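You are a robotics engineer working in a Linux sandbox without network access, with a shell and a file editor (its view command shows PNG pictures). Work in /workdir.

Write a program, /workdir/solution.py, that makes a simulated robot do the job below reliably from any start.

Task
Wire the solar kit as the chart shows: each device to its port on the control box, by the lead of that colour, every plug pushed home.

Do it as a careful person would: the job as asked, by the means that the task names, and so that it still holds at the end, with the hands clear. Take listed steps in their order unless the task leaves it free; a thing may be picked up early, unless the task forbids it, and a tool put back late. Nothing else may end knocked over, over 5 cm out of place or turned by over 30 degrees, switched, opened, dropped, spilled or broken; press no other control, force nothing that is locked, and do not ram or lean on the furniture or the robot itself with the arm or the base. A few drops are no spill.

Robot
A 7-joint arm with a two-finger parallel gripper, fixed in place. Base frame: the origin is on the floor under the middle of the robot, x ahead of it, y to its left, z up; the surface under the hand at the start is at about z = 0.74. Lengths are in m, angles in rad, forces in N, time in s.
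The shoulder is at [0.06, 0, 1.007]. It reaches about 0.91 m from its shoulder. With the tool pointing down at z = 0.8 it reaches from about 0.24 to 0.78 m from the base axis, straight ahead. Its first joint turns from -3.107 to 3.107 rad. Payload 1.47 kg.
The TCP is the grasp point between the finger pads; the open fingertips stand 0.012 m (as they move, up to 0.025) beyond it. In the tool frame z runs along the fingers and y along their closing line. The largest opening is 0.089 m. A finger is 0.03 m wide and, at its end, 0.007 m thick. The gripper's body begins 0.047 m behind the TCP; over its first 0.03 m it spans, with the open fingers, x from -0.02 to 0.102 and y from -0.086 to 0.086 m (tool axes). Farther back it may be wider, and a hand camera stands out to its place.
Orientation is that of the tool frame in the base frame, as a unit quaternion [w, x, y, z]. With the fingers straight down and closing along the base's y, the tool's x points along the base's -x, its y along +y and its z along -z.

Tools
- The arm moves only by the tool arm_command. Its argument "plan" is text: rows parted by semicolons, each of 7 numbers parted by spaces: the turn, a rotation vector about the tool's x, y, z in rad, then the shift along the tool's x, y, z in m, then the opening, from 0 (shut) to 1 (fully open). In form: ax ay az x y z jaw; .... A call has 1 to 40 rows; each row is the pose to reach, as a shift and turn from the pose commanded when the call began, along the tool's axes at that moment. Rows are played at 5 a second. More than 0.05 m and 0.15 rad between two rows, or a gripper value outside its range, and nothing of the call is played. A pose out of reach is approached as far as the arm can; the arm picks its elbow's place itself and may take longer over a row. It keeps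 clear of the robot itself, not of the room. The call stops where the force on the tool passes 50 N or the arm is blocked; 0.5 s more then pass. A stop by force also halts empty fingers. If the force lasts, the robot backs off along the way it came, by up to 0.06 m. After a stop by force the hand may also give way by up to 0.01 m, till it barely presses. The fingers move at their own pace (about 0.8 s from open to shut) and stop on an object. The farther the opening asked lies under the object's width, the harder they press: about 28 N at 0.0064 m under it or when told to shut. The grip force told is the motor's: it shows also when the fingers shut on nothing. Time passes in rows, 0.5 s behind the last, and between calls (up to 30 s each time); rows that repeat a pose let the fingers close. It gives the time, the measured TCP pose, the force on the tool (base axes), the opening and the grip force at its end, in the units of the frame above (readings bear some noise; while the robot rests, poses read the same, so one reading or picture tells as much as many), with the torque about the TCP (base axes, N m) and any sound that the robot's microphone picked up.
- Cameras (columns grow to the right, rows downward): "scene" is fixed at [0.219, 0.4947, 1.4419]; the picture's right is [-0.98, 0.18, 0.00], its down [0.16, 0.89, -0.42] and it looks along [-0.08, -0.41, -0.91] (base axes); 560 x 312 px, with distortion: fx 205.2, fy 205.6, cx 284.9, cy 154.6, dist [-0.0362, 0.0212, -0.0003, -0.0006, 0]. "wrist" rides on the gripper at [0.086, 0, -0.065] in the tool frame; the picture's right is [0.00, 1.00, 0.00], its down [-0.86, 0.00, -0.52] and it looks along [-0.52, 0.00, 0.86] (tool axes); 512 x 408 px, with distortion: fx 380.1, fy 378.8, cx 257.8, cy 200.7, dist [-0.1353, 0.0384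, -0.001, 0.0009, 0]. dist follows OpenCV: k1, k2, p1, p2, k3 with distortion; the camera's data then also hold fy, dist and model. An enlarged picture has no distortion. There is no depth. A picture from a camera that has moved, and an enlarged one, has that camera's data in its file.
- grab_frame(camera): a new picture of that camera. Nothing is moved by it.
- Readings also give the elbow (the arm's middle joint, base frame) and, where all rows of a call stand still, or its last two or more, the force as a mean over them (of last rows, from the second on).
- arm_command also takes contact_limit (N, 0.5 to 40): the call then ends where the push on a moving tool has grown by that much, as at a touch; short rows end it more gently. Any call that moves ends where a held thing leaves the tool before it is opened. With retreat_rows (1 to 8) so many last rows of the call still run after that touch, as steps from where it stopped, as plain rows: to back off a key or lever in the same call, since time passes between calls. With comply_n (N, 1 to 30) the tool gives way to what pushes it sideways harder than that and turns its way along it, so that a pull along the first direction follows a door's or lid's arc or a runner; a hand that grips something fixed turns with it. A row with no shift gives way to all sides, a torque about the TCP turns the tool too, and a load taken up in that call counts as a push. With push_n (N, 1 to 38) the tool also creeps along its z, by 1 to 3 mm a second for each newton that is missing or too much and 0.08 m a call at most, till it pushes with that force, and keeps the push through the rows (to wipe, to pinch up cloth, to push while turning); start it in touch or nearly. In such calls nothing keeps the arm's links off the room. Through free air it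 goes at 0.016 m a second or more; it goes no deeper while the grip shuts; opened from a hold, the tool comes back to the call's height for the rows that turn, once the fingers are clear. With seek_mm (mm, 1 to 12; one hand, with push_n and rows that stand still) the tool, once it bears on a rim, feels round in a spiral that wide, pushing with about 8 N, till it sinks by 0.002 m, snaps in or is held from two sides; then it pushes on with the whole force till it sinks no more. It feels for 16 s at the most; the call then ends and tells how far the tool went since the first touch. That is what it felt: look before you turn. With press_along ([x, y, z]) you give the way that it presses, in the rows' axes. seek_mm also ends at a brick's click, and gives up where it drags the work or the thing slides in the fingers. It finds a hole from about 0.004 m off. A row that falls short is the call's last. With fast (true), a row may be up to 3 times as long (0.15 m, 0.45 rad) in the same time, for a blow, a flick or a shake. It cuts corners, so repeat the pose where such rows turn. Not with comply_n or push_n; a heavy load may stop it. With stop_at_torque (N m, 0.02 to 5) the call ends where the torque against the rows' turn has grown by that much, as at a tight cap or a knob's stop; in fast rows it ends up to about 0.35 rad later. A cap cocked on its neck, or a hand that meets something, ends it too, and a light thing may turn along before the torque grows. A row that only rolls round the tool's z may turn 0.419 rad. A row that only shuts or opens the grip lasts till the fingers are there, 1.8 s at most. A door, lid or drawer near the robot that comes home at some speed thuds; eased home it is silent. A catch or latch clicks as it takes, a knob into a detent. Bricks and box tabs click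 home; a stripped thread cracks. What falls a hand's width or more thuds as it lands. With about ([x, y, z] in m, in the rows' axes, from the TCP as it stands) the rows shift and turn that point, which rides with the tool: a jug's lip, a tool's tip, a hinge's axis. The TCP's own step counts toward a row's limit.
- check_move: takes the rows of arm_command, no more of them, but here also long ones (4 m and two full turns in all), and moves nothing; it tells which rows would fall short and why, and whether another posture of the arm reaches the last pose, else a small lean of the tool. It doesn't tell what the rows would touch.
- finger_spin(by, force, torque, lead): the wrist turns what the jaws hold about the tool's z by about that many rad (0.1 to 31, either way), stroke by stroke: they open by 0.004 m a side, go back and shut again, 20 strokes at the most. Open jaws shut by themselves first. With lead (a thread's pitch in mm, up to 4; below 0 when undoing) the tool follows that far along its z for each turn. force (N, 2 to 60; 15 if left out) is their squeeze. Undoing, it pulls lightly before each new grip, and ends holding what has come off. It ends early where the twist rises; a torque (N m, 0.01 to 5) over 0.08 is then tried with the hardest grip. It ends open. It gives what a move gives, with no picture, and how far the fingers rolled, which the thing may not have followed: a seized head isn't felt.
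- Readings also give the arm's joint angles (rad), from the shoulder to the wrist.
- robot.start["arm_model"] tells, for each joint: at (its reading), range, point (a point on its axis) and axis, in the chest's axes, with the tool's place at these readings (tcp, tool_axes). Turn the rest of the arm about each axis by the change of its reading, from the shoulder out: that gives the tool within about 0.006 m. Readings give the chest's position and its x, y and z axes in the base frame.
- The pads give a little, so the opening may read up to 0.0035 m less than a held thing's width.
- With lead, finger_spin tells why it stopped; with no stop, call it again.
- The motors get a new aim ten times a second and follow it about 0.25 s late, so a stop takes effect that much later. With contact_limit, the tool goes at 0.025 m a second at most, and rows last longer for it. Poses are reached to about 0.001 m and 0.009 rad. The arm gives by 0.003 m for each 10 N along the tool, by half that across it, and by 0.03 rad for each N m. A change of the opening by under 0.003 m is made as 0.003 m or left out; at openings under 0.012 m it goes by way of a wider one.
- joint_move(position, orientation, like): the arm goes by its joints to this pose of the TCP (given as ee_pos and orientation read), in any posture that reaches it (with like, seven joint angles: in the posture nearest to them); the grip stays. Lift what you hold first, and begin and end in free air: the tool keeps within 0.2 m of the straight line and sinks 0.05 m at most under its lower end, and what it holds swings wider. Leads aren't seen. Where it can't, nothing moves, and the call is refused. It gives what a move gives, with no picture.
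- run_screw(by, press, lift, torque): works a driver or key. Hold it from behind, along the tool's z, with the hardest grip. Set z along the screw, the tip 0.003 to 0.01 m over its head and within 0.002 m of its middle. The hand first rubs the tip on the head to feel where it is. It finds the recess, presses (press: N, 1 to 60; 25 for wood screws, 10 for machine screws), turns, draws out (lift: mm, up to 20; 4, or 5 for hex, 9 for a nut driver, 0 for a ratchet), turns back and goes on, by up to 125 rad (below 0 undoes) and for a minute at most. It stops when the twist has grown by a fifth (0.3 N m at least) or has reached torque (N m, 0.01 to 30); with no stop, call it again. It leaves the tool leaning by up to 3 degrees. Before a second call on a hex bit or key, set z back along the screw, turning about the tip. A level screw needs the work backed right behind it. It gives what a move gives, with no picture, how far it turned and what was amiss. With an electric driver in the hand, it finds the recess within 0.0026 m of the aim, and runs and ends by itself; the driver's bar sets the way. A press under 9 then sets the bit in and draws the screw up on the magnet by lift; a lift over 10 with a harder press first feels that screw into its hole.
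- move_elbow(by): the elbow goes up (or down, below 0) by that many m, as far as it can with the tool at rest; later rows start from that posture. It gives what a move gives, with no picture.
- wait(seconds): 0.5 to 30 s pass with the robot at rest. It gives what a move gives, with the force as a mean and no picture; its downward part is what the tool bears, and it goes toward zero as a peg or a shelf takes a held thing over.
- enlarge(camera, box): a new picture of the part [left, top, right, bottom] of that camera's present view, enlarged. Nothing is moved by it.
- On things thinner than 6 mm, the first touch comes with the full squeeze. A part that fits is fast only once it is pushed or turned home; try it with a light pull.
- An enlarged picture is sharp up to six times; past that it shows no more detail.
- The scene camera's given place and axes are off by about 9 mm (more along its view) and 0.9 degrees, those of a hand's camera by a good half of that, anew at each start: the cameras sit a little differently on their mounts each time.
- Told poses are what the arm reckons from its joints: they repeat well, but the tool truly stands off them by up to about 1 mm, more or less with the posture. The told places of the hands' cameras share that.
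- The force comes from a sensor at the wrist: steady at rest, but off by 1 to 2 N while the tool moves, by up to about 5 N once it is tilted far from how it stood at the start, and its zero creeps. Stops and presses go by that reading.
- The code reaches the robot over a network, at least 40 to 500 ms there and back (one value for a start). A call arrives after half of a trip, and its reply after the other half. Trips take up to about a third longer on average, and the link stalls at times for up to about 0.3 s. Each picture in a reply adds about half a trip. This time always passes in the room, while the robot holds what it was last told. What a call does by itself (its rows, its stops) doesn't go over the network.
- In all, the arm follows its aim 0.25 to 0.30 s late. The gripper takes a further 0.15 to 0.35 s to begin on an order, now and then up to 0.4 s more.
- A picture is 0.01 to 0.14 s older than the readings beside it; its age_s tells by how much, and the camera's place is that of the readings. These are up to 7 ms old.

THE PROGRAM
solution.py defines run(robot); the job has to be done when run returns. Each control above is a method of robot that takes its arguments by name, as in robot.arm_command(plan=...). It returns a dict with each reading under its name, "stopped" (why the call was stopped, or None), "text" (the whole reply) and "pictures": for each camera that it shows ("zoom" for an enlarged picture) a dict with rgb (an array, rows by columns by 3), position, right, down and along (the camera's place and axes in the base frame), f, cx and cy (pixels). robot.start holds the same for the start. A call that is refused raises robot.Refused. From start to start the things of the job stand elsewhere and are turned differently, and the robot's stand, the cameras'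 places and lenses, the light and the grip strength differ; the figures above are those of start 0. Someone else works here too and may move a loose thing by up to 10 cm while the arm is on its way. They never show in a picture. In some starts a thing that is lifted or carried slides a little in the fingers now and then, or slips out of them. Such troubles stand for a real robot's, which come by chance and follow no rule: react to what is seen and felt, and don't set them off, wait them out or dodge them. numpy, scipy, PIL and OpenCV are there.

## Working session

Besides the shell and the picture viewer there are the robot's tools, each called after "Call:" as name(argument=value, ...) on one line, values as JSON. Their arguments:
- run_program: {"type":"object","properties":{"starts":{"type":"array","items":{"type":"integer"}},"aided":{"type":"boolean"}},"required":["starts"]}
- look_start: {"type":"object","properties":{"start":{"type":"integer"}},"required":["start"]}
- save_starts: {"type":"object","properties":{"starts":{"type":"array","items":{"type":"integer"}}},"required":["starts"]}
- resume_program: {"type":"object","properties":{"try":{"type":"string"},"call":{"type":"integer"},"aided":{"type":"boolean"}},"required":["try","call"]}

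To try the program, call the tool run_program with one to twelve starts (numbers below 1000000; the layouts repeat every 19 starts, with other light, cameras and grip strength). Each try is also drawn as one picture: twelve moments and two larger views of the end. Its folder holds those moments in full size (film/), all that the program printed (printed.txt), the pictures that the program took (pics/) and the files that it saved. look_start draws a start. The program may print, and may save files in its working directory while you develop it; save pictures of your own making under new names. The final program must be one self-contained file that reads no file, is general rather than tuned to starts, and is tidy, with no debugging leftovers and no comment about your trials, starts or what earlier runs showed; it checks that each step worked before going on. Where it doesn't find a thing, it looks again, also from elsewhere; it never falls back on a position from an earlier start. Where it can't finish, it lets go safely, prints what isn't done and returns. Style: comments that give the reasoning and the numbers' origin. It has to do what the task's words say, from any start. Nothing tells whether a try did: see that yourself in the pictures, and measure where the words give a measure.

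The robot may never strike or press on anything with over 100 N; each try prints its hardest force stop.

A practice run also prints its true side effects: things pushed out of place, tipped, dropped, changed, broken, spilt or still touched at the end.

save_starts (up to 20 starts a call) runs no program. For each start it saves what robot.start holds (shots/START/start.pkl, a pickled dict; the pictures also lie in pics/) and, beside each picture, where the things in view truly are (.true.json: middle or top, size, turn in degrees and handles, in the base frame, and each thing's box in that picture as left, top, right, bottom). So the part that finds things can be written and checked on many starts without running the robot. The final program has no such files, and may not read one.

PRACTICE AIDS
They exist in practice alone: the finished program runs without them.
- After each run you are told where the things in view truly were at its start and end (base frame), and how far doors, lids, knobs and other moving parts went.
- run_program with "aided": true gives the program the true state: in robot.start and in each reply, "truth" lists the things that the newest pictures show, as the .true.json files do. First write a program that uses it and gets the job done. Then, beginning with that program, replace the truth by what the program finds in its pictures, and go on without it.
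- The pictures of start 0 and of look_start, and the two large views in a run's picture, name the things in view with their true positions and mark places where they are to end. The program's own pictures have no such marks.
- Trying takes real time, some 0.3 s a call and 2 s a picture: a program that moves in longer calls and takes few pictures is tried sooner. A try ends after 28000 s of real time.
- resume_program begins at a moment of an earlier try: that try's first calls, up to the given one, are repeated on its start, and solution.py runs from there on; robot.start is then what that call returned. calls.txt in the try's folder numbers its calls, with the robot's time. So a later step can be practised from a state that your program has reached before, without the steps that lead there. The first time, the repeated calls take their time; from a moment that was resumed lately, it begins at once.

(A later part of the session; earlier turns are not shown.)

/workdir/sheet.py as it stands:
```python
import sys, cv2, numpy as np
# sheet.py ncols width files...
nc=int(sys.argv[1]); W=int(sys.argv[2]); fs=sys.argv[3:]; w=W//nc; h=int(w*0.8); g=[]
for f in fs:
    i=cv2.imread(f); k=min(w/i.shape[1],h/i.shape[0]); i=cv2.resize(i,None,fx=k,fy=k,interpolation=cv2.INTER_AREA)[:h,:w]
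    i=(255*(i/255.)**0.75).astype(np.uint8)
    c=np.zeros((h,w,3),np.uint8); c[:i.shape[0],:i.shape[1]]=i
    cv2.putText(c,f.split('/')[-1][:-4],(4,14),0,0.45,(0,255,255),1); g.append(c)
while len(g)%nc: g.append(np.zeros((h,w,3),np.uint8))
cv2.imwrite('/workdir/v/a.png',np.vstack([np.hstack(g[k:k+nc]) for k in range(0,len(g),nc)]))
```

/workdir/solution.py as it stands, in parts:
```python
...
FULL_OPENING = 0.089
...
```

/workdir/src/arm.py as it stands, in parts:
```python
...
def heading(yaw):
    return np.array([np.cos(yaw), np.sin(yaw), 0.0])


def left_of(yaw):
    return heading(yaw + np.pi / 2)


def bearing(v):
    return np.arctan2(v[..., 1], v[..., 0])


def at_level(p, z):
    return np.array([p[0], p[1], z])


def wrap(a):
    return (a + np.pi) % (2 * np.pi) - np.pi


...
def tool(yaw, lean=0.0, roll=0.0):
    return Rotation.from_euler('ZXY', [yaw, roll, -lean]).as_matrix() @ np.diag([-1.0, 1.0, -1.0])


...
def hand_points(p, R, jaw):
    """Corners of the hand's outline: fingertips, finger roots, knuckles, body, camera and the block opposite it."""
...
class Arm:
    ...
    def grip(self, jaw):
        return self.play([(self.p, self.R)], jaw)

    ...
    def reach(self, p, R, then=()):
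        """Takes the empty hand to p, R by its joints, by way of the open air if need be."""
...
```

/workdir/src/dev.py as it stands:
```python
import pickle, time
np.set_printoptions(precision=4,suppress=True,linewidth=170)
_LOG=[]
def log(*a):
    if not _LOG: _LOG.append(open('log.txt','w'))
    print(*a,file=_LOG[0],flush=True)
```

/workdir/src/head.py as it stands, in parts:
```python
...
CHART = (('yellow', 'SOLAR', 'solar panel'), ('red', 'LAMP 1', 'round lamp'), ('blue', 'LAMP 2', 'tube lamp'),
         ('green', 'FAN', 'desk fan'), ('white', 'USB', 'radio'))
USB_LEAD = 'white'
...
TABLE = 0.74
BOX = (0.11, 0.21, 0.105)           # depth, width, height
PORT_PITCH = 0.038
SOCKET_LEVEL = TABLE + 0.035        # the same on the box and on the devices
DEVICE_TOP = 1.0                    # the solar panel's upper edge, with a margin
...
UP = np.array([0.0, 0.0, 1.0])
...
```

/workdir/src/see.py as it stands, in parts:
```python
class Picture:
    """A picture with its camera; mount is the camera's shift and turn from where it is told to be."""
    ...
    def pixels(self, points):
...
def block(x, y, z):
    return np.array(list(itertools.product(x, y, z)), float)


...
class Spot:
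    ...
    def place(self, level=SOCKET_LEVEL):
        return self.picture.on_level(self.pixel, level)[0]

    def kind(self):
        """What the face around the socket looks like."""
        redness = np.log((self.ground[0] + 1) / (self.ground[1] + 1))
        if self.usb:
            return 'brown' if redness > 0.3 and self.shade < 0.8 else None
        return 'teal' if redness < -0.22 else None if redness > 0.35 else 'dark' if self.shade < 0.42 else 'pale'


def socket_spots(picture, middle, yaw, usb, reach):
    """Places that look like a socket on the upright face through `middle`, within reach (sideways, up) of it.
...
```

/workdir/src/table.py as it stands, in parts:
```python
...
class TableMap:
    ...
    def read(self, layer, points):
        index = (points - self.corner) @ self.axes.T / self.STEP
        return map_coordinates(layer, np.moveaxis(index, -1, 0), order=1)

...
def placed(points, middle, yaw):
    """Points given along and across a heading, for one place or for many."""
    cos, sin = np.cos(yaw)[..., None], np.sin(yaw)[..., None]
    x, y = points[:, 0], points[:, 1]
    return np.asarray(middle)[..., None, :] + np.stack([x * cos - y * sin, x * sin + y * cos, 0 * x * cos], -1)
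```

```bash
cd /workdir && cat > src/kit.py <<'E'


class Eye:
    """The hand camera."""

    def __init__(self, arm):
        self.arm, self.mount = arm, np.zeros(6)
        self.first = Picture(arm.robot.start['pictures']['wrist'])
        self.place, self.axes = arm.axes.T @ (self.first.c - arm.at), arm.axes.T @ self.first.R

    def facing(self, target, R, distance, above=0.0):
        """The TCP's place at which the target shows that far off, and by that angle above the picture's middle."""
        return target - R @ (self.place + self.axes @ (0, -np.sin(above), np.cos(above)) * distance)

    def go(self, target, R, distance, above=0.0):
        """Turns the camera on a target, if the hand has room there."""
        p = self.facing(target, R, distance, above)
        return self.arm.gap(hand_points(p, R, self.arm.jaw)) > 0.006 and self.arm.reach(p, R)

    def look(self):
        return Picture(self.arm.robot.grab_frame(camera='wrist')['pictures']['wrist'], self.mount)

    def zoom(self, points):
        """An enlarged picture of the part of the present view that holds these points."""
        arm, size = self.arm, np.array([self.first.width, self.first.height])
        local = (points - arm.at) @ arm.axes - self.place
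        uv = self.first.pixels(self.first.c + local @ self.axes @ self.first.R.T)
        # The box keeps the picture's shape, and past six times there is no more detail.
        extent = np.ceil(size * np.clip((np.ptp(uv, axis=0) / size).max(), 1 / 6, 1))
        corner = np.clip(np.round((uv.min(0) + uv.max(0) - extent) / 2), 0, size - extent)
        reply = arm.robot.enlarge(camera='wrist', box=[int(v) for v in (*corner, *corner + extent)])
        return Picture(reply['pictures']['zoom'], self.mount)


@dataclass(eq=False)
class Socket:
    name: str
    colour: str
    place: np.ndarray = None    # the middle of its mouth, once it is found
    yaw: float = 0.0            # the way into it
    filled: bool = False
    sightings: list = field(default_factory=list)

    def around(self, sideways, up):
        return placed(block((0,), (-sideways, sideways), (0,)), self.place, self.yaw)[[0, 0, 1, 1]] + np.outer(
            (-up, up, -up, up), UP)


class Kit:
    """Where the box, the row of devices and their sockets are."""

    def __init__(self, eye):
        self.eye, self.arm = eye, eye.arm
        self.ports = [Socket(port + ' port', colour) for colour, port, _ in CHART]
        self.devices = [Socket(device, colour) for colour, _, device in CHART]
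        self.sockets = self.ports + self.devices
        self.box = self.box_yaw = self.origin = self.yaw = None

    def point(self, u, v, z=TABLE):
        """Row axes: u runs into the devices' faces from their line, v to the left from the box."""
        return at_level(self.origin + u * heading(self.yaw) + v * left_of(self.yaw), z)

    def uv(self, points):
        return (points - self.origin) @ heading(self.yaw), (points - self.origin) @ left_of(self.yaw)

    def box_gap(self, points):
        local = points - self.box
        return np.maximum.reduce([-local @ heading(self.box_yaw), np.abs(local @ left_of(self.box_yaw)) - BOX[1] / 2,
                                  points[..., 2] - TABLE - BOX[2]])

    def gaps(self, points):
        """How far each point is from the box, from the devices (taken as one wall) and from the plugs in place."""
        u, z = self.uv(points)[0], points[..., 2]
        gaps = [np.maximum(-u, z - DEVICE_TOP), 0.15 - u, self.box_gap(points)]      # the chart stands 0.26 behind
        for socket in self.sockets:
            if socket.filled:
                local = points - socket.place
                gaps.append(np.maximum.reduce([-local @ heading(socket.yaw) - 0.045, local[..., 2] - 0.008,
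                                               np.abs(local @ left_of(socket.yaw)) - 0.009, -local[..., 2] - 0.02]))
        return np.minimum.reduce(gaps)

    def gap(self, points):
        return min(self.gaps(points).min(), points[:, 2].min() - TABLE)

    def set_box(self, middle, yaw):
        self.box, self.box_yaw = middle, yaw
        for k, port in enumerate(self.ports):
            port.place, port.yaw = middle + left_of(yaw) * PORT_PITCH * (2 - k), yaw

    def find_box(self, azimuth):
        """Looks for the box from high up, first at this azimuth and then further and further round."""
        for swing in (0, 0.3, -0.3, 0.8, -0.8, 1.4, -1.4):
            if self.arm.reach(heading(azimuth + swing) * 0.36 + UP * 1.12, tool(azimuth + swing)):
                overlap, middle, yaw = find_box(self.eye.look())
                log('box', overlap, middle, yaw)
                if overlap > 0.88:
                    self.set_box(middle, yaw)
                    return True
        return False

    def sight_ports(self):
        """Finds the five ports in the present view; they have to agree on how far they are off."""
        picture = self.eye.zoom(np.vstack([port.around(0.028, 0.022) for port in self.ports]))
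        best = {port: socket_spots(picture, port.place, port.yaw, port.colour == USB_LEAD, (0.017, 0.012))[:1]
                for port in self.ports}
        best = {port: spots[0] for port, spots in best.items() if spots and spots[0].score > 0.4}
        if len(best) < 3:
            return False
        shifts = np.array([spot.place() - port.place for port, spot in best.items()])
        agree = np.linalg.norm(shifts - np.median(shifts, 0), axis=1) < 0.004
        log('  ports', ['%.2f' % spot.score for spot in best.values()], np.median(shifts, 0), agree.sum())
        if agree.sum() < 3:
            return False
        for port in itertools.compress(best, agree):
            port.sightings.append(best[port])
        return True

    def calibrate(self):
        """Fits the camera's mount and the box's place to the sightings of the ports from all sides."""
        spots = [(2 - k, spot) for k, port in enumerate(self.ports) for spot in port.sightings]

        def errors(x):
            pictures = {spot.picture: Picture(spot.picture.data, x[:6]) for _, spot in spots}
            misses = [(pictures[spot.picture].pixels(x[6:9] + left_of(x[9]) * PORT_PITCH * k) - spot.pixel)
                      / spot.picture.K[0, 0] for k, spot in spots]
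            # Sightings are good to about 0.002 rad; the mount is off by about 5 mm and half a degree.
            return np.r_[np.ravel(misses) / 0.002, x[:3] / 0.005, x[3:6] / 0.009, (x[8] - SOCKET_LEVEL) / 0.0005]

        fit = least_squares(errors, np.r_[self.eye.mount, self.box, self.box_yaw], loss='soft_l1', x_scale=0.001)
        self.eye.mount = fit.x[:6]
        self.set_box(at_level(fit.x[6:9], SOCKET_LEVEL), fit.x[9])
        log('  fit', fit.x, 'rms %.2f' % np.sqrt(np.mean(fit.fun[:-7] ** 2)))
        return np.sqrt(np.mean(fit.fun[:-7] ** 2)) < 2.5

    def study_box(self):
        """Looks at the ports from five sides: turning the camera about them shows how it sits on its mount."""
        self.origin, self.yaw, self.arm.gap = self.box, self.box_yaw, self.gap
        seen = 0
        for port in self.ports:
            port.sightings = []
        for swing, lean, distance in ((0, 0.3, 0.27), (0, 0.65, 0.21), (-0.6, 0.35, 0.24), (0, 0.2, 0.21),
                                      (0.6, 0.35, 0.24), (0.3, 0.5, 0.25), (-0.3, 0.5, 0.25)):
            if seen < 5 and self.eye.go(self.box, tool(self.box_yaw + swing, lean), distance) and self.sight_ports():
                seen += 1
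                fits = self.calibrate()
        self.origin, self.yaw = self.box, self.box_yaw
        return seen >= 4 and fits

    def measure(self, socket, reach, least=0.4):
        """The socket as the present view shows it within reach (sideways, up) of where it is thought to be."""
        picture = self.eye.zoom(socket.around(reach[0] + 0.013, reach[1] + 0.012))
        spots = socket_spots(picture, socket.place, socket.yaw, socket.colour == USB_LEAD, reach)
        log('  measure', socket.name, [('%.2f' % s.score, s.kind(), s.place() - socket.place) for s in spots[:2]])
        return spots[0] if spots and spots[0].score > least else None

    def find_devices(self, lean=0.3, swing=0.0):
        """Goes along the row. A device is known by the colour of the face around its socket."""
        spots = []
        for v in (0.24, -0.2, -0.36, 0.38):
            middle = self.point(0, v, SOCKET_LEVEL)
            if self.eye.go(middle, tool(self.yaw + swing, lean), 0.28):
                picture = self.eye.look()
                for usb, depth in itertools.product((False, True), (-0.06, -0.02, 0.02, 0.06)):
                    spots += socket_spots(picture, middle + depth * heading(self.yaw), self.yaw, usb, (0.14, 0.02))
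                if len(self.name_spots(spots)) == len(self.devices):
                    break
        for device, spot in self.name_spots(spots).items():
            if device.place is None:
                device.place, device.yaw = spot.place(), self.yaw
                # A second, closer look both confirms the socket and places it better.
                spot = self.eye.go(device.place, tool(self.yaw + swing, lean + 0.15), 0.19) and self.measure(
                    device, (0.008, 0.008), 0.55)
                device.place = spot.place() if spot else None
        places = np.array([device.place for device in self.devices if device.place is not None])
        if len(places) >= 3:
            u, v = self.uv(places)
            slope, offset = np.polyfit(v, u, 1)
            self.origin, self.yaw = self.point(offset, 0, SOCKET_LEVEL), self.yaw - np.arctan(slope)
            for device in self.devices:
                device.yaw = self.yaw
        log('row', self.origin, self.yaw, [(d.name, np.array(self.uv(d.place))) for d in self.devices if d.place is not None])
        return len(places) == len(self.devices)

    def name_spots(self, spots):
        """The best spot for each device. Of the two pale lamps, the round one is white and the tube one grey."""
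        kinds = {'dark': [], 'pale': [], 'teal': [], 'brown': [], None: []}
        for spot in sorted(spots, key=lambda spot: -spot.score):
            like = kinds[spot.kind()]
            if (spot.score > {'dark': 0.56, 'brown': 0.4}.get(spot.kind(), 0.7) and self.box_gap(spot.place()) > 0
                    and abs(self.uv(spot.place())[1]) > BOX[1] / 2
                    and all(np.linalg.norm(spot.place() - other.place()) > 0.03 for other in like)):
                like.append(spot)
        lamps = sorted(kinds['pale'][:2], key=lambda spot: -spot.ground.sum()) if len(kinds['pale']) > 1 else []
        found = (kinds['dark'][:1], lamps[:1], lamps[1:], kinds['teal'][:1], kinds['brown'][:1])
        return {device: spot[0] for device, spot in zip(self.devices, found) if spot}

    def survey(self):
        overlap, middle, _ = find_box(Picture(self.arm.robot.start['pictures']['scene']))
        azimuth = bearing(middle) if overlap > 0.5 else 0.0
        for swing in (0, 0.2, -0.2):
            if self.find_box(azimuth + swing) and self.study_box():
                self.find_devices()
                return True
        return False
E
cat > ex13.py <<'E'


def run(robot):
    arm = Arm(robot); arm.grip(0.03)
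    kit = Kit(Eye(arm))
    log(kit.survey(), arm.reply['t'])
    for t in robot.grab_frame(camera='scene').get('truth',[]):
        if t['name']=='control box': log('truth', np.array(t['centre'])-kit.box-heading(kit.box_yaw)*0.055, t['yaw']+90, np.degrees(kit.box_yaw))
E
cat > build.sh <<'E'
cd /workdir; cat src/head.py src/dev.py src/arm.py src/see.py src/table.py src/kit.py "$@" > solution.py; python3 -c "import ast;ast.parse(open('solution.py').read())"
E
sh build.sh ex13.py
```

```text
(no output)
```

Call:
run_program(starts=[0,1,4,7], aided=true)

```text
start 0: the program ran to its end; ended at 55 s after 34 calls; force stops 0; side effects: none; picture: runs/016_start0/film.png
truly, at the start (base frame, m): yellow lead middle [0.465, 0.361, 0.742]; yellow plug middle [0.433, 0.226, 0.747], turned 176.0 degrees; yellow plug middle [0.477, 0.222, 0.747], turned 176.0 degrees; red lead middle [0.416, -0.225, 0.743]; red plug middle [0.327, -0.114, 0.747], turned 29.0 degrees; red plug middle [0.368, -0.096, 0.747], turned 32.0 degrees; blue lead middle [0.269, 0.205, 0.742]; blue plug middle [0.293, 0.068, 0.746], turned -161.0 degrees; blue plug middle [0.335, 0.083, 0.746], turned -161.0 degrees; green lead middle [0.491, 0.258, 0.743]; green plug middle [0.411, 0.145, 0.746], turned -168.0 degrees; green plug middle [0.455, 0.155, 0.746], turned -168.0 degrees; white lead middle [0.373, -0.1, 0.743]; white plug middle [0.385, 0.038, 0.745], turned -14.0 degrees; white plug middle [0.429, 0.027, 0.745], turned -14.0 degrees; control box middle [0.613, 0.119, 0.793], turned -99.0 degrees
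truly, at the end (base frame, m): yellow lead middle [0.465, 0.361, 0.742]; yellow plug middle [0.433, 0.226, 0.747], turned 176.0 degrees; yellow plug middle [0.477, 0.222, 0.747], turned 176.0 degrees; red lead middle [0.416, -0.225, 0.743]; red plug middle [0.327, -0.114, 0.747], turned 29.0 degrees; red plug middle [0.368, -0.096, 0.747], turned 32.0 degrees; blue lead middle [0.269, 0.205, 0.742]; blue plug middle [0.293, 0.068, 0.746], turned -161.0 degrees; blue plug middle [0.335, 0.083, 0.746], turned -161.0 degrees; green lead middle [0.491, 0.258, 0.743]; green plug middle [0.411, 0.145, 0.746], turned -168.0 degrees; green plug middle [0.455, 0.155, 0.746], turned -168.0 degrees; white lead middle [0.373, -0.1, 0.743]; white plug middle [0.385, 0.038, 0.745], turned -14.0 degrees; white plug middle [0.429, 0.027, 0.745], turned -14.0 degrees; control box middle [0.613, 0.119, 0.793], turned -99.0 degrees

start 1: the program ran to its end; ended at 91 s after 42 calls; force stops 0; side effects: none; picture: runs/016_start1/film.png
truly, at the start (base frame, m): yellow lead middle [0.474, 0.184, 0.742]; yellow plug middle [0.387, 0.075, 0.746], turned 151.0 degrees; yellow plug middle [0.426, 0.053, 0.746], turned 151.0 degrees; red lead middle [0.383, -0.136, 0.743]; red plug middle [0.296, -0.029, 0.746], turned 37.0 degrees; red plug middle [0.332, -0.006, 0.746], turned 30.0 degrees; blue lead middle [0.331, 0.355, 0.742]; blue plug middle [0.295, 0.22, 0.746], turned 174.0 degrees; blue plug middle [0.34, 0.216, 0.746], turned 174.0 degrees; green lead middle [0.523, 0.344, 0.761]; green plug middle [0.46, 0.228, 0.746], turned 152.0 degrees; green plug middle [0.502, 0.209, 0.746], turned 154.0 degrees; white lead middle [0.445, -0.18, 0.743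]; white plug middle [0.479, -0.045, 0.745], turned -24.0 degrees; white plug middle [0.52, -0.064, 0.745], turned -23.0 degrees; control box middle [0.605, 0.129, 0.793], turned -85.0 degrees
truly, at the end (base frame, m): yellow lead middle [0.474, 0.184, 0.742]; yellow plug middle [0.387, 0.075, 0.746], turned 151.0 degrees; yellow plug middle [0.426, 0.053, 0.746], turned 151.0 degrees; red lead middle [0.383, -0.136, 0.743]; red plug middle [0.296, -0.029, 0.746], turned 37.0 degrees; red plug middle [0.332, -0.006, 0.746], turned 30.0 degrees; blue lead middle [0.331, 0.355, 0.742]; blue plug middle [0.295, 0.22, 0.746], turned 174.0 degrees; blue plug middle [0.34, 0.216, 0.746], turned 174.0 degrees; green lead middle [0.523, 0.344, 0.761]; green plug middle [0.46, 0.228, 0.746], turned 152.0 degrees; green plug middle [0.502, 0.209, 0.746], turned 154.0 degrees; white lead middle [0.445, -0.18, 0.743]; white plug middle [0.479, -0.045, 0.745], turned -24.0 degrees; white plug middle [0.52, -0.064, 0.745], turned -23.0 degrees; control box middle [0.605, 0.129, 0.793], turned -85.0 degrees

start 4: the program ran to its end; ended at 94 s after 52 calls; force stops 0; side effects: none; picture: runs/016_start4/film.png
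truly, at the start (base frame, m): yellow lead middle [0.178, 0.435, 0.743]; yellow plug middle [0.301, 0.372, 0.746], turned -109.0 degrees; yellow plug middle [0.316, 0.415, 0.746], turned -110.0 degrees; red lead middle [0.468, 0.068, 0.742]; red plug middle [0.415, 0.197, 0.746], turned 13.0 degrees; red plug middle [0.459, 0.207, 0.746], turned 13.0 degrees; blue lead middle [0.168, 0.39, 0.743]; blue plug middle [0.253, 0.289, 0.746], turned -125.0 degrees; blue plug middle [0.291, 0.312, 0.746], turned -124.0 degrees; green lead middle [0.255, 0.441, 0.743]; green plug middle [0.355, 0.375, 0.746], turned -96.0 degrees; green plug middle [0.403, 0.402, 0.746], turned -113.0 degrees; white lead middle [0.588, 0.099, 0.742]; white plug middle [0.546, 0.232, 0.745], turned 8.0 degrees; white plug middle [0.59, 0.238, 0.745], turned 8.0 degrees
truly, at the end (base frame, m): yellow lead middle [0.178, 0.435, 0.743]; yellow plug middle [0.301, 0.372, 0.746], turned -109.0 degrees; yellow plug middle [0.316, 0.415, 0.746], turned -110.0 degrees; red lead middle [0.468, 0.068, 0.742]; red plug middle [0.415, 0.197, 0.746], turned 13.0 degrees; red plug middle [0.459, 0.207, 0.746], turned 13.0 degrees; blue lead middle [0.168, 0.39, 0.743]; blue plug middle [0.253, 0.289, 0.746], turned -125.0 degrees; blue plug middle [0.291, 0.312, 0.746], turned -124.0 degrees; green lead middle [0.255, 0.441, 0.743]; green plug middle [0.355, 0.375, 0.746], turned -96.0 degrees; green plug middle [0.403, 0.402, 0.746], turned -113.0 degrees; white lead middle [0.588, 0.099, 0.742]; white plug middle [0.546, 0.232, 0.745], turned 8.0 degrees; white plug middle [0.59, 0.238, 0.745], turned 8.0 degrees

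start 7: the program ran to its end; ended at 68 s after 34 calls; force stops 0; side effects: none; picture: runs/016_start7/film.png
truly, at the start (base frame, m): yellow lead middle [0.3, 0.146, 0.744]; yellow plug middle [0.355, 0.018, 0.746], turned -147.0 degrees; yellow plug middle [0.393, 0.042, 0.747], turned -147.0 degrees; red lead middle [0.347, -0.281, 0.743]; red plug middle [0.342, -0.139, 0.746], turned -6.0 degrees; red plug middle [0.367, -0.149, 0.747], turned 3.0 degrees; blue lead middle [0.243, 0.286, 0.736]; blue plug middle [0.288, 0.154, 0.746], turned -149.0 degrees; blue plug middle [0.327, 0.177, 0.746], turned -149.0 degrees; green lead middle [0.449, 0.303, 0.742]; green plug middle [0.434, 0.165, 0.746], turned -177.0 degrees; green plug middle [0.479, 0.167, 0.746], turned -177.0 degrees; white lead middle [0.409, -0.179, 0.743]; white plug middle [0.448, -0.047, 0.745], turned -21.0 degrees; white plug middle [0.489, -0.064, 0.745], turned -25.0 degrees; red tape gun middle [0.438, 0.649, 0.769], turned 2.0 degrees
truly, at the end (base frame, m): yellow lead middle [0.3, 0.146, 0.744]; yellow plug middle [0.355, 0.018, 0.746], turned -147.0 degrees; yellow plug middle [0.393, 0.042, 0.747], turned -147.0 degrees; red lead middle [0.347, -0.281, 0.743]; red plug middle [0.342, -0.139, 0.746], turned -6.0 degrees; red plug middle [0.367, -0.149, 0.747], turned 3.0 degrees; white lead middle [0.409, -0.179, 0.743]; white plug middle [0.448, -0.047, 0.745], turned -21.0 degrees; white plug middle [0.489, -0.064, 0.745], turned -25.0 degrees; control box middle [0.614, 0.098, 0.793], turned -69.0 degrees; wiring chart middle [0.831, 0.046, 0.891], turned -91.0 degrees
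```

```bash
cd /workdir && for s in 0 1 4 7; do echo == $s; cut -c1-210 runs/016_start$s/log.txt | grep -v "  fit\|ports" ; grep "  fit" runs/016_start$s/log.txt | tail -2; grep ports runs/016_start$s/log.txt | cut -c1-90; done
```

```text
== 0
box 0.9072956482451527 [0.5595 0.1267 0.775 ] -0.15709355434887295
  measure solar panel [('0.72', 'pale', array([0.0007, 0.0005, 0.    ]))]
  measure round lamp [('0.93', 'pale', array([0.0008, 0.0002, 0.    ]))]
row [0.5581 0.1268 0.775 ] -0.16644555622238805 [('solar panel', array([-0.0526,  0.2882])), ('round lamp', array([-0.0331,  0.1699]))]
True 54.3
truth [0.0006 0.0013 0.018 ] -9.0 -9.536627890250292
  fit [ 0.0004 -0.0012 -0.0052 -0.0021  0.0014  0.0073  0.5582  0.1269  0.7749 -0.1661] rms 0.26
  fit [ 0.0003 -0.0014 -0.0051 -0.0032  0.0014  0.0074  0.5581  0.1268  0.7749 -0.1664] rms 0.30
  ports ['0.94', '0.91', '0.93', '0.94', '0.90'] [-0.0009 -0.0008  0.    ] 5
  ports ['0.90', '0.89', '0.92', '0.93', '0.59'] [ 0.0037 -0.0005  0.    ] 5
  ports ['0.95', '0.89', '0.89', '0.93', '0.91'] [0.0001 0.0001 0.    ] 5
  ports ['0.92', '0.95', '0.96', '0.95', '0.95'] [0.0007 0.0005 0.    ] 5
  ports ['0.90', '0.91', '0.93', '0.93', '0.91'] [-0.0008 -0.0001  0.    ] 5
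== 1
box 0.9037190955842856 [0.558  0.1253 0.775 ] 0.06445851370218206
REFUSED it found no way there; nothing moved
  measure round lamp [('0.97', 'pale', array([-0.0004,  0.0009,  0.    ]))]
  measure tube lamp [('0.91', 'pale', array([0.0022, 0.0026, 0.    ]))]
  measure desk fan [('0.91', 'teal', array([0.0006, 0.0014, 0.    ]))]
  measure radio []
row [0.5587 0.1256 0.775 ] 0.002350381400109902 [('round lamp', array([-0.0002,  0.1756])), ('tube lamp', array([ 0.0009, -0.1643])), ('desk fan', array([-0.0006, -0.2759]))]
True 90.1
truth [-0.0027 -0.0005  0.018 ] 5.0 4.618715395257999
  fit [ 0.0005 -0.0042 -0.0018 -0.0011  0.0047  0.0038  0.5528  0.125   0.7758  0.0799] rms 0.50
  fit [-0.0001 -0.0033 -0.002   0.0007  0.008   0.0037  0.5529  0.1251  0.7763  0.0806] rms 0.60
  ports ['0.92', '0.97', '0.95', '0.96', '0.95'] [ 0.0017 -0.0014  0.    ] 5
  ports ['0.90', '0.94', '0.95', '0.90', '0.92'] [0.0049 0.0006 0.    ] 5
  ports ['0.88', '0.92', '0.93', '0.95', '0.89'] [-0.0004  0.0001  0.    ] 5
  ports ['0.82', '0.90', '0.97', '0.95', '0.97'] [ 0.0013 -0.0013  0.    ] 5
  ports ['0.94', '0.92', '0.92', '0.95', '0.93'] [0.0024 0.0002 0.    ] 5
== 4
box 0.5873021008450495 [0.5316 0.4965 0.775 ] 0.8168739619287133
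box 0.8025081154194142 [0.4771 0.4542 0.775 ] 0.8248174224800446
box 0.8125038138214176 [0.4615 0.4685 0.775 ] 0.7789568777858858
box 0.31195933937344855 [0.0563 0.8022 0.775 ] 1.6761005019172441
box 0.0 None None
box 0.017096634969612667 [-0.1232  0.8146  0.775 ] 1.3430806413299483
box 0.0 None None
box 0.4869976171020436 [0.4891 0.4413 0.775 ] 0.8480579066895987
box 0.6724785901933577 [0.4491 0.4836 0.775 ] 0.7940545881195602
box 0.573090914379542 [0.5289 0.4095 0.775 ] 0.9280380814010292
box 0.1398615232821393 [0.0153 0.8181 0.775 ] 1.2610400488594982
box 0.17719142903973928 [0.572  0.3817 0.775 ] 1.0782699681335797
box 0.0 None None
box 0.0 None None
box 0.5041776337868651 [0.4488 0.4765 0.775 ] 0.7274414332813222
box 0.5821468327057763 [0.4137 0.5237 0.775 ] 0.6652689629124815
box 0.4846012612462075 [0.5282 0.4122 0.775 ] 1.1582573513827366
box 0.3701555854958183 [0.4049 0.5414 0.775 ] 0.42663497299001457
box 0.021515842849820777 [0.9373 0.1624 0.775 ] 0.47587496968522797
box 0.4287343762030359 [0.0992 0.8145 0.775 ] 2.632553586774806
box 0.0 None None
False 92.0
== 7
box 0.9365074079810277 [0.5669 0.0851 0.775 ] 0.34905280977608844
  measure tube lamp [('0.61', 'pale', array([-0.0002,  0.0004,  0.    ]))]
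row [0.5605 0.0798 0.775 ] 0.36068949073157197 [('tube lamp', array([-0.0662, -0.1546]))]
True 67.7
truth [ 0.0021 -0.0012  0.018 ] 21.0 20.665985533642097
  fit [ 0.0033 -0.0055  0.0059 -0.0009  0.0104 -0.0062  0.5605  0.08    0.7751  0.3609] rms 0.33
  fit [ 0.0031 -0.0053  0.006   0.0002  0.0102 -0.0067  0.5605  0.0798  0.7751  0.3607] rms 0.33
  ports ['0.86', '0.85', '0.84', '0.86', '0.75'] [ 0.0032 -0.0084  0.    ] 5
  ports ['0.94', '0.92', '0.98', '0.86', '0.76'] [-0.001   0.0006  0.    ] 5
  ports ['0.94', '0.94', '0.91', '0.81', '0.80'] [-0.0011  0.0003  0.    ] 5
  ports ['0.93', '0.91', '0.93', '0.87', '0.87'] [ 0.0004 -0.0003  0.    ] 5
  ports ['0.86', '0.88', '0.92', '0.95', '0.92'] [-0.0001  0.      0.    ] 5
```

```bash
cd /workdir && ls runs/016_start4/pics/*wrist.png | head -4; python3 sheet.py 4 1600 $(ls runs/016_start4/pics/*wrist.png | head -4) $(ls runs/016_start7/pics/*wrist.png | tail -5) $(ls runs/016_start0/pics/*wrist.png | tail -4) $(ls runs/016_start0/pics/*zoom.png | tail -2) $(ls runs/016_start1/pics/*zoom.png | tail -1)
```

```text
runs/016_start4/pics/000_wrist.png
runs/016_start4/pics/003_wrist.png
runs/016_start4/pics/006_wrist.png
runs/016_start4/pics/008_wrist.png
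```

View /workdir/v/a.png

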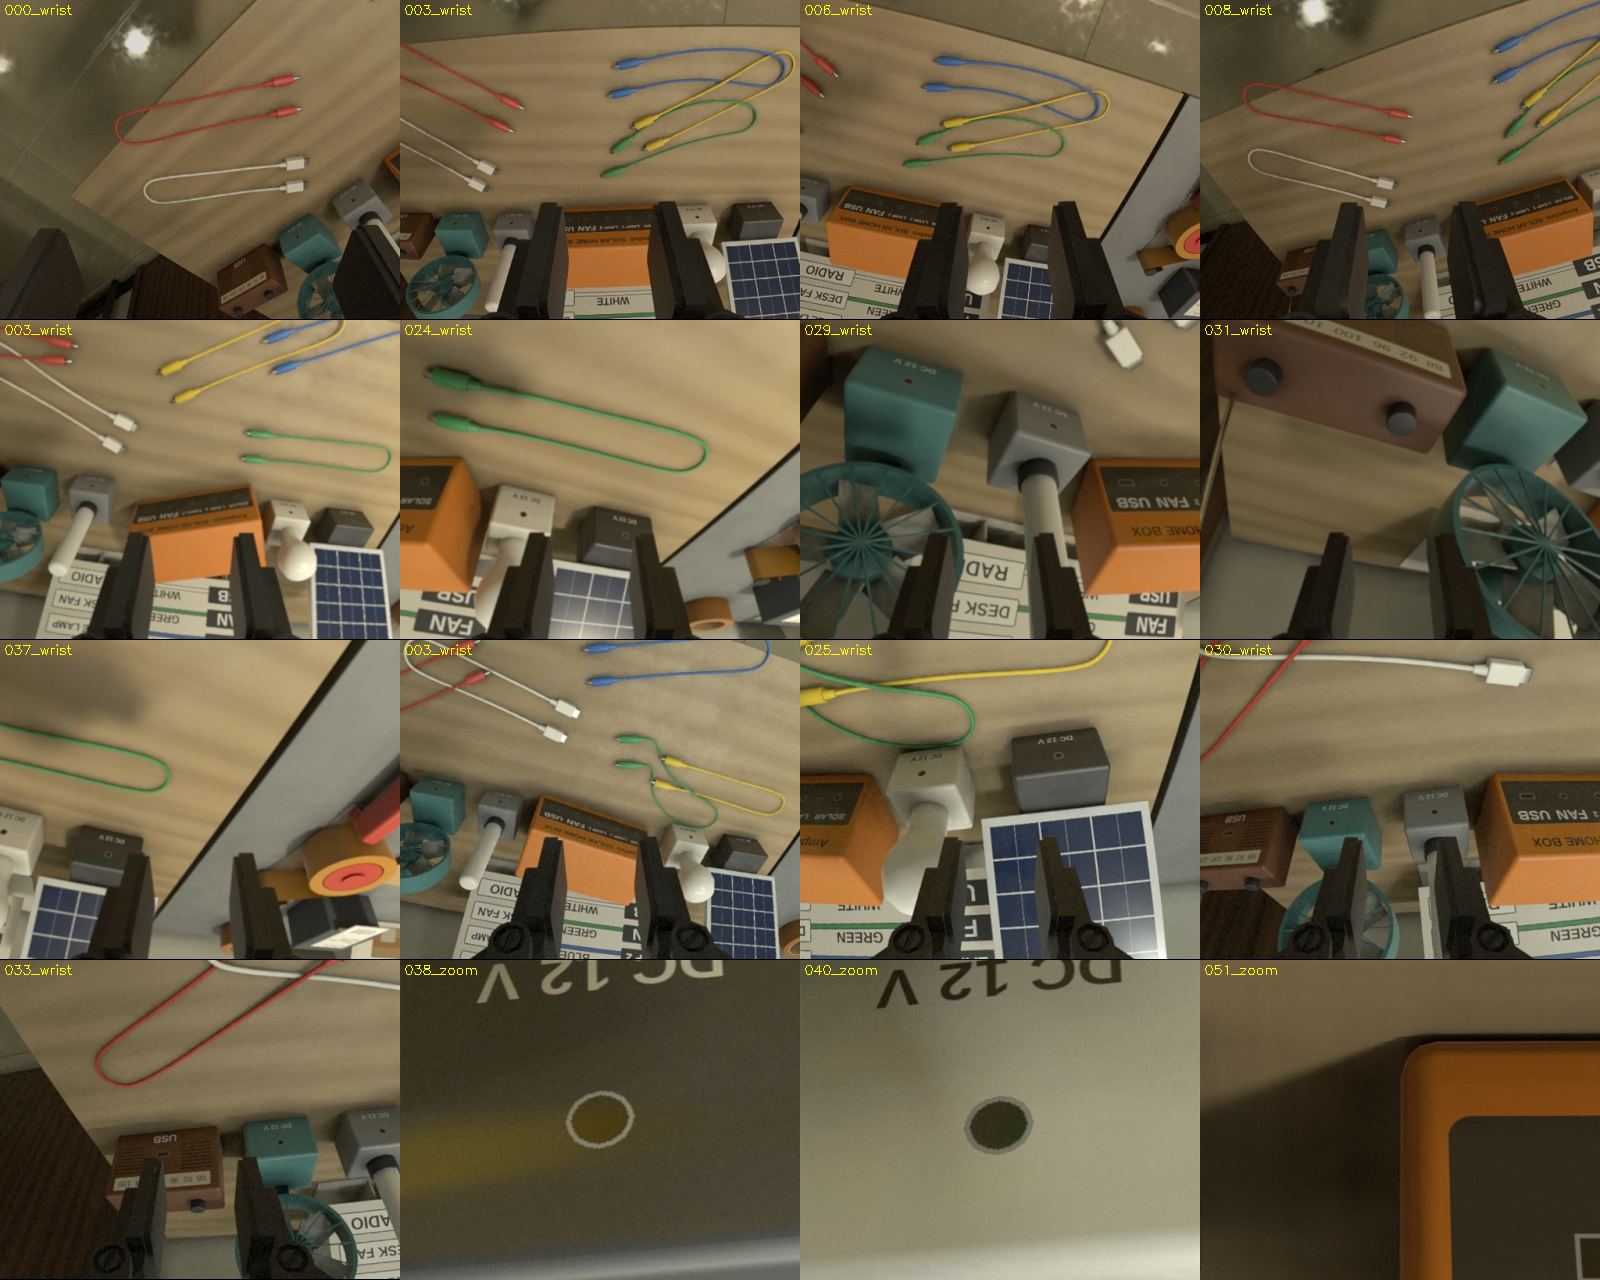

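```bash
cd /workdir && python3 - <<'E'
s=open('src/kit.py').read()
a=s.index('    def find_box(self, azimuth):'); b=s.index('    def sight_ports(self):')
s=s[:a]+'''    def find_box(self, azimuth):
        """Looks for the box from high up, first at this azimuth and then further and further round."""
        self.arm.grip(FULL_OPENING)     # half-shut fingers would hide it
        for swing in (0, 0.5, -0.5, 1.1, -1.1):
            aim, lean = azimuth + swing, 0.0
            while lean < 0.3 and self.arm.reach(heading(aim) * 0.36 + UP * 1.12, tool(aim, lean)):
                overlap, middle, yaw = find_box(self.eye.look())
                log('box', overlap, middle, yaw)
                if overlap > 0.87:
                    self.set_box(middle, yaw)
                    return True
                if overlap < 0.4:
                    break
                aim, lean = bearing(middle), lean + 0.2
        return False

'''+s[b:]
a=s.index('    def find_devices(self'); b=s.index('    def survey(self):')
s=s[:a]+'''    def find_devices(self, swing=0.0):
        """Goes along the row, higher than any device, since the box may stand askew to it."""
        spots = []
        for v in (0.23, -0.22, -0.39):
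            middle, R = self.point(0, v, SOCKET_LEVEL), tool(self.yaw + swing, 0.2)
            if self.arm.reach(at_level(self.eye.facing(middle, R, 0.4), DEVICE_TOP + 0.04), R):
                picture = self.eye.zoom(np.array([middle + side * left_of(self.yaw) for side in (-0.15, 0.15)]))
                for usb, depth in itertools.product((False, True), np.arange(-0.12, 0.13, 0.04)):
                    spots += socket_spots(picture, middle + depth * heading(self.yaw), self.yaw, usb, (0.13, 0.023))
                _SHOTS.append((picture.data, self.eye.mount, middle, self.yaw, self.box, self.box_yaw))
                self.fit_row(spots)
        pickle.dump(_SHOTS, open('shots.pkl', 'wb'))

    def fit_row(self, spots):
        """The devices' sockets stand on one line, which passes the box's face. Returns the spots on it."""
        distinct = []
        for spot in sorted(spots, key=lambda spot: -spot.score):
            if (spot.score > 0.4 and abs((spot.place() - self.box) @ left_of(self.box_yaw)) > BOX[1] / 2 + 0.025
                    and all(np.linalg.norm(spot.place() - other.place()) > 0.015 for other in distinct)):
                distinct.append(spot)
        places = np.array([spot.place() for spot in distinct]).reshape(-1, 3)
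        weights = np.array([spot.score for spot in distinct]) ** 3
        best, members = 0.0, np.zeros(len(places), bool)
        for a, b in itertools.permutations(places[:12], 2):
            yaw = bearing(a - b) - np.pi / 2
            near = np.abs((places - a) @ heading(yaw)) < 0.008
            if (np.linalg.norm(a - b) > 0.08 and abs(wrap(yaw - self.box_yaw)) < 0.6
                    and abs((self.box - a) @ heading(yaw)) < 0.03 and weights[near].sum() > best):
                best, members = weights[near].sum(), near
        if best > 0.6:
            u, v = self.uv(places[members])
            slope, offset = np.polyfit(v, u, 1, w=weights[members])
            self.origin, self.yaw = self.point(offset, 0, SOCKET_LEVEL), self.yaw - np.arctan(slope)
        log('row', self.origin, self.yaw - self.box_yaw, best)
        return list(itertools.compress(distinct, members))

'''+s[b:]
open('src/kit.py','w').write(s)
E
echo "_SHOTS=[]" >> src/dev.py; sed -i 's/arm = Arm(robot); arm.grip(0.03)/arm = Arm(robot)/' ex13.py; sed -i "s/^    for t in robot.grab.*//; s/^        if t\['name'\].*//" ex13.py
python3 - <<'E'
s=open('/workdir/src/kit.py').read()
s=s.replace("""        seen = 0
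        for port in self.ports:""","""        self.arm.grip(0.03)
        seen = 0
        for port in self.ports:""")
open('/workdir/src/kit.py','w').write(s)
E
sh build.sh ex13.py
```

```text
(no output)
```

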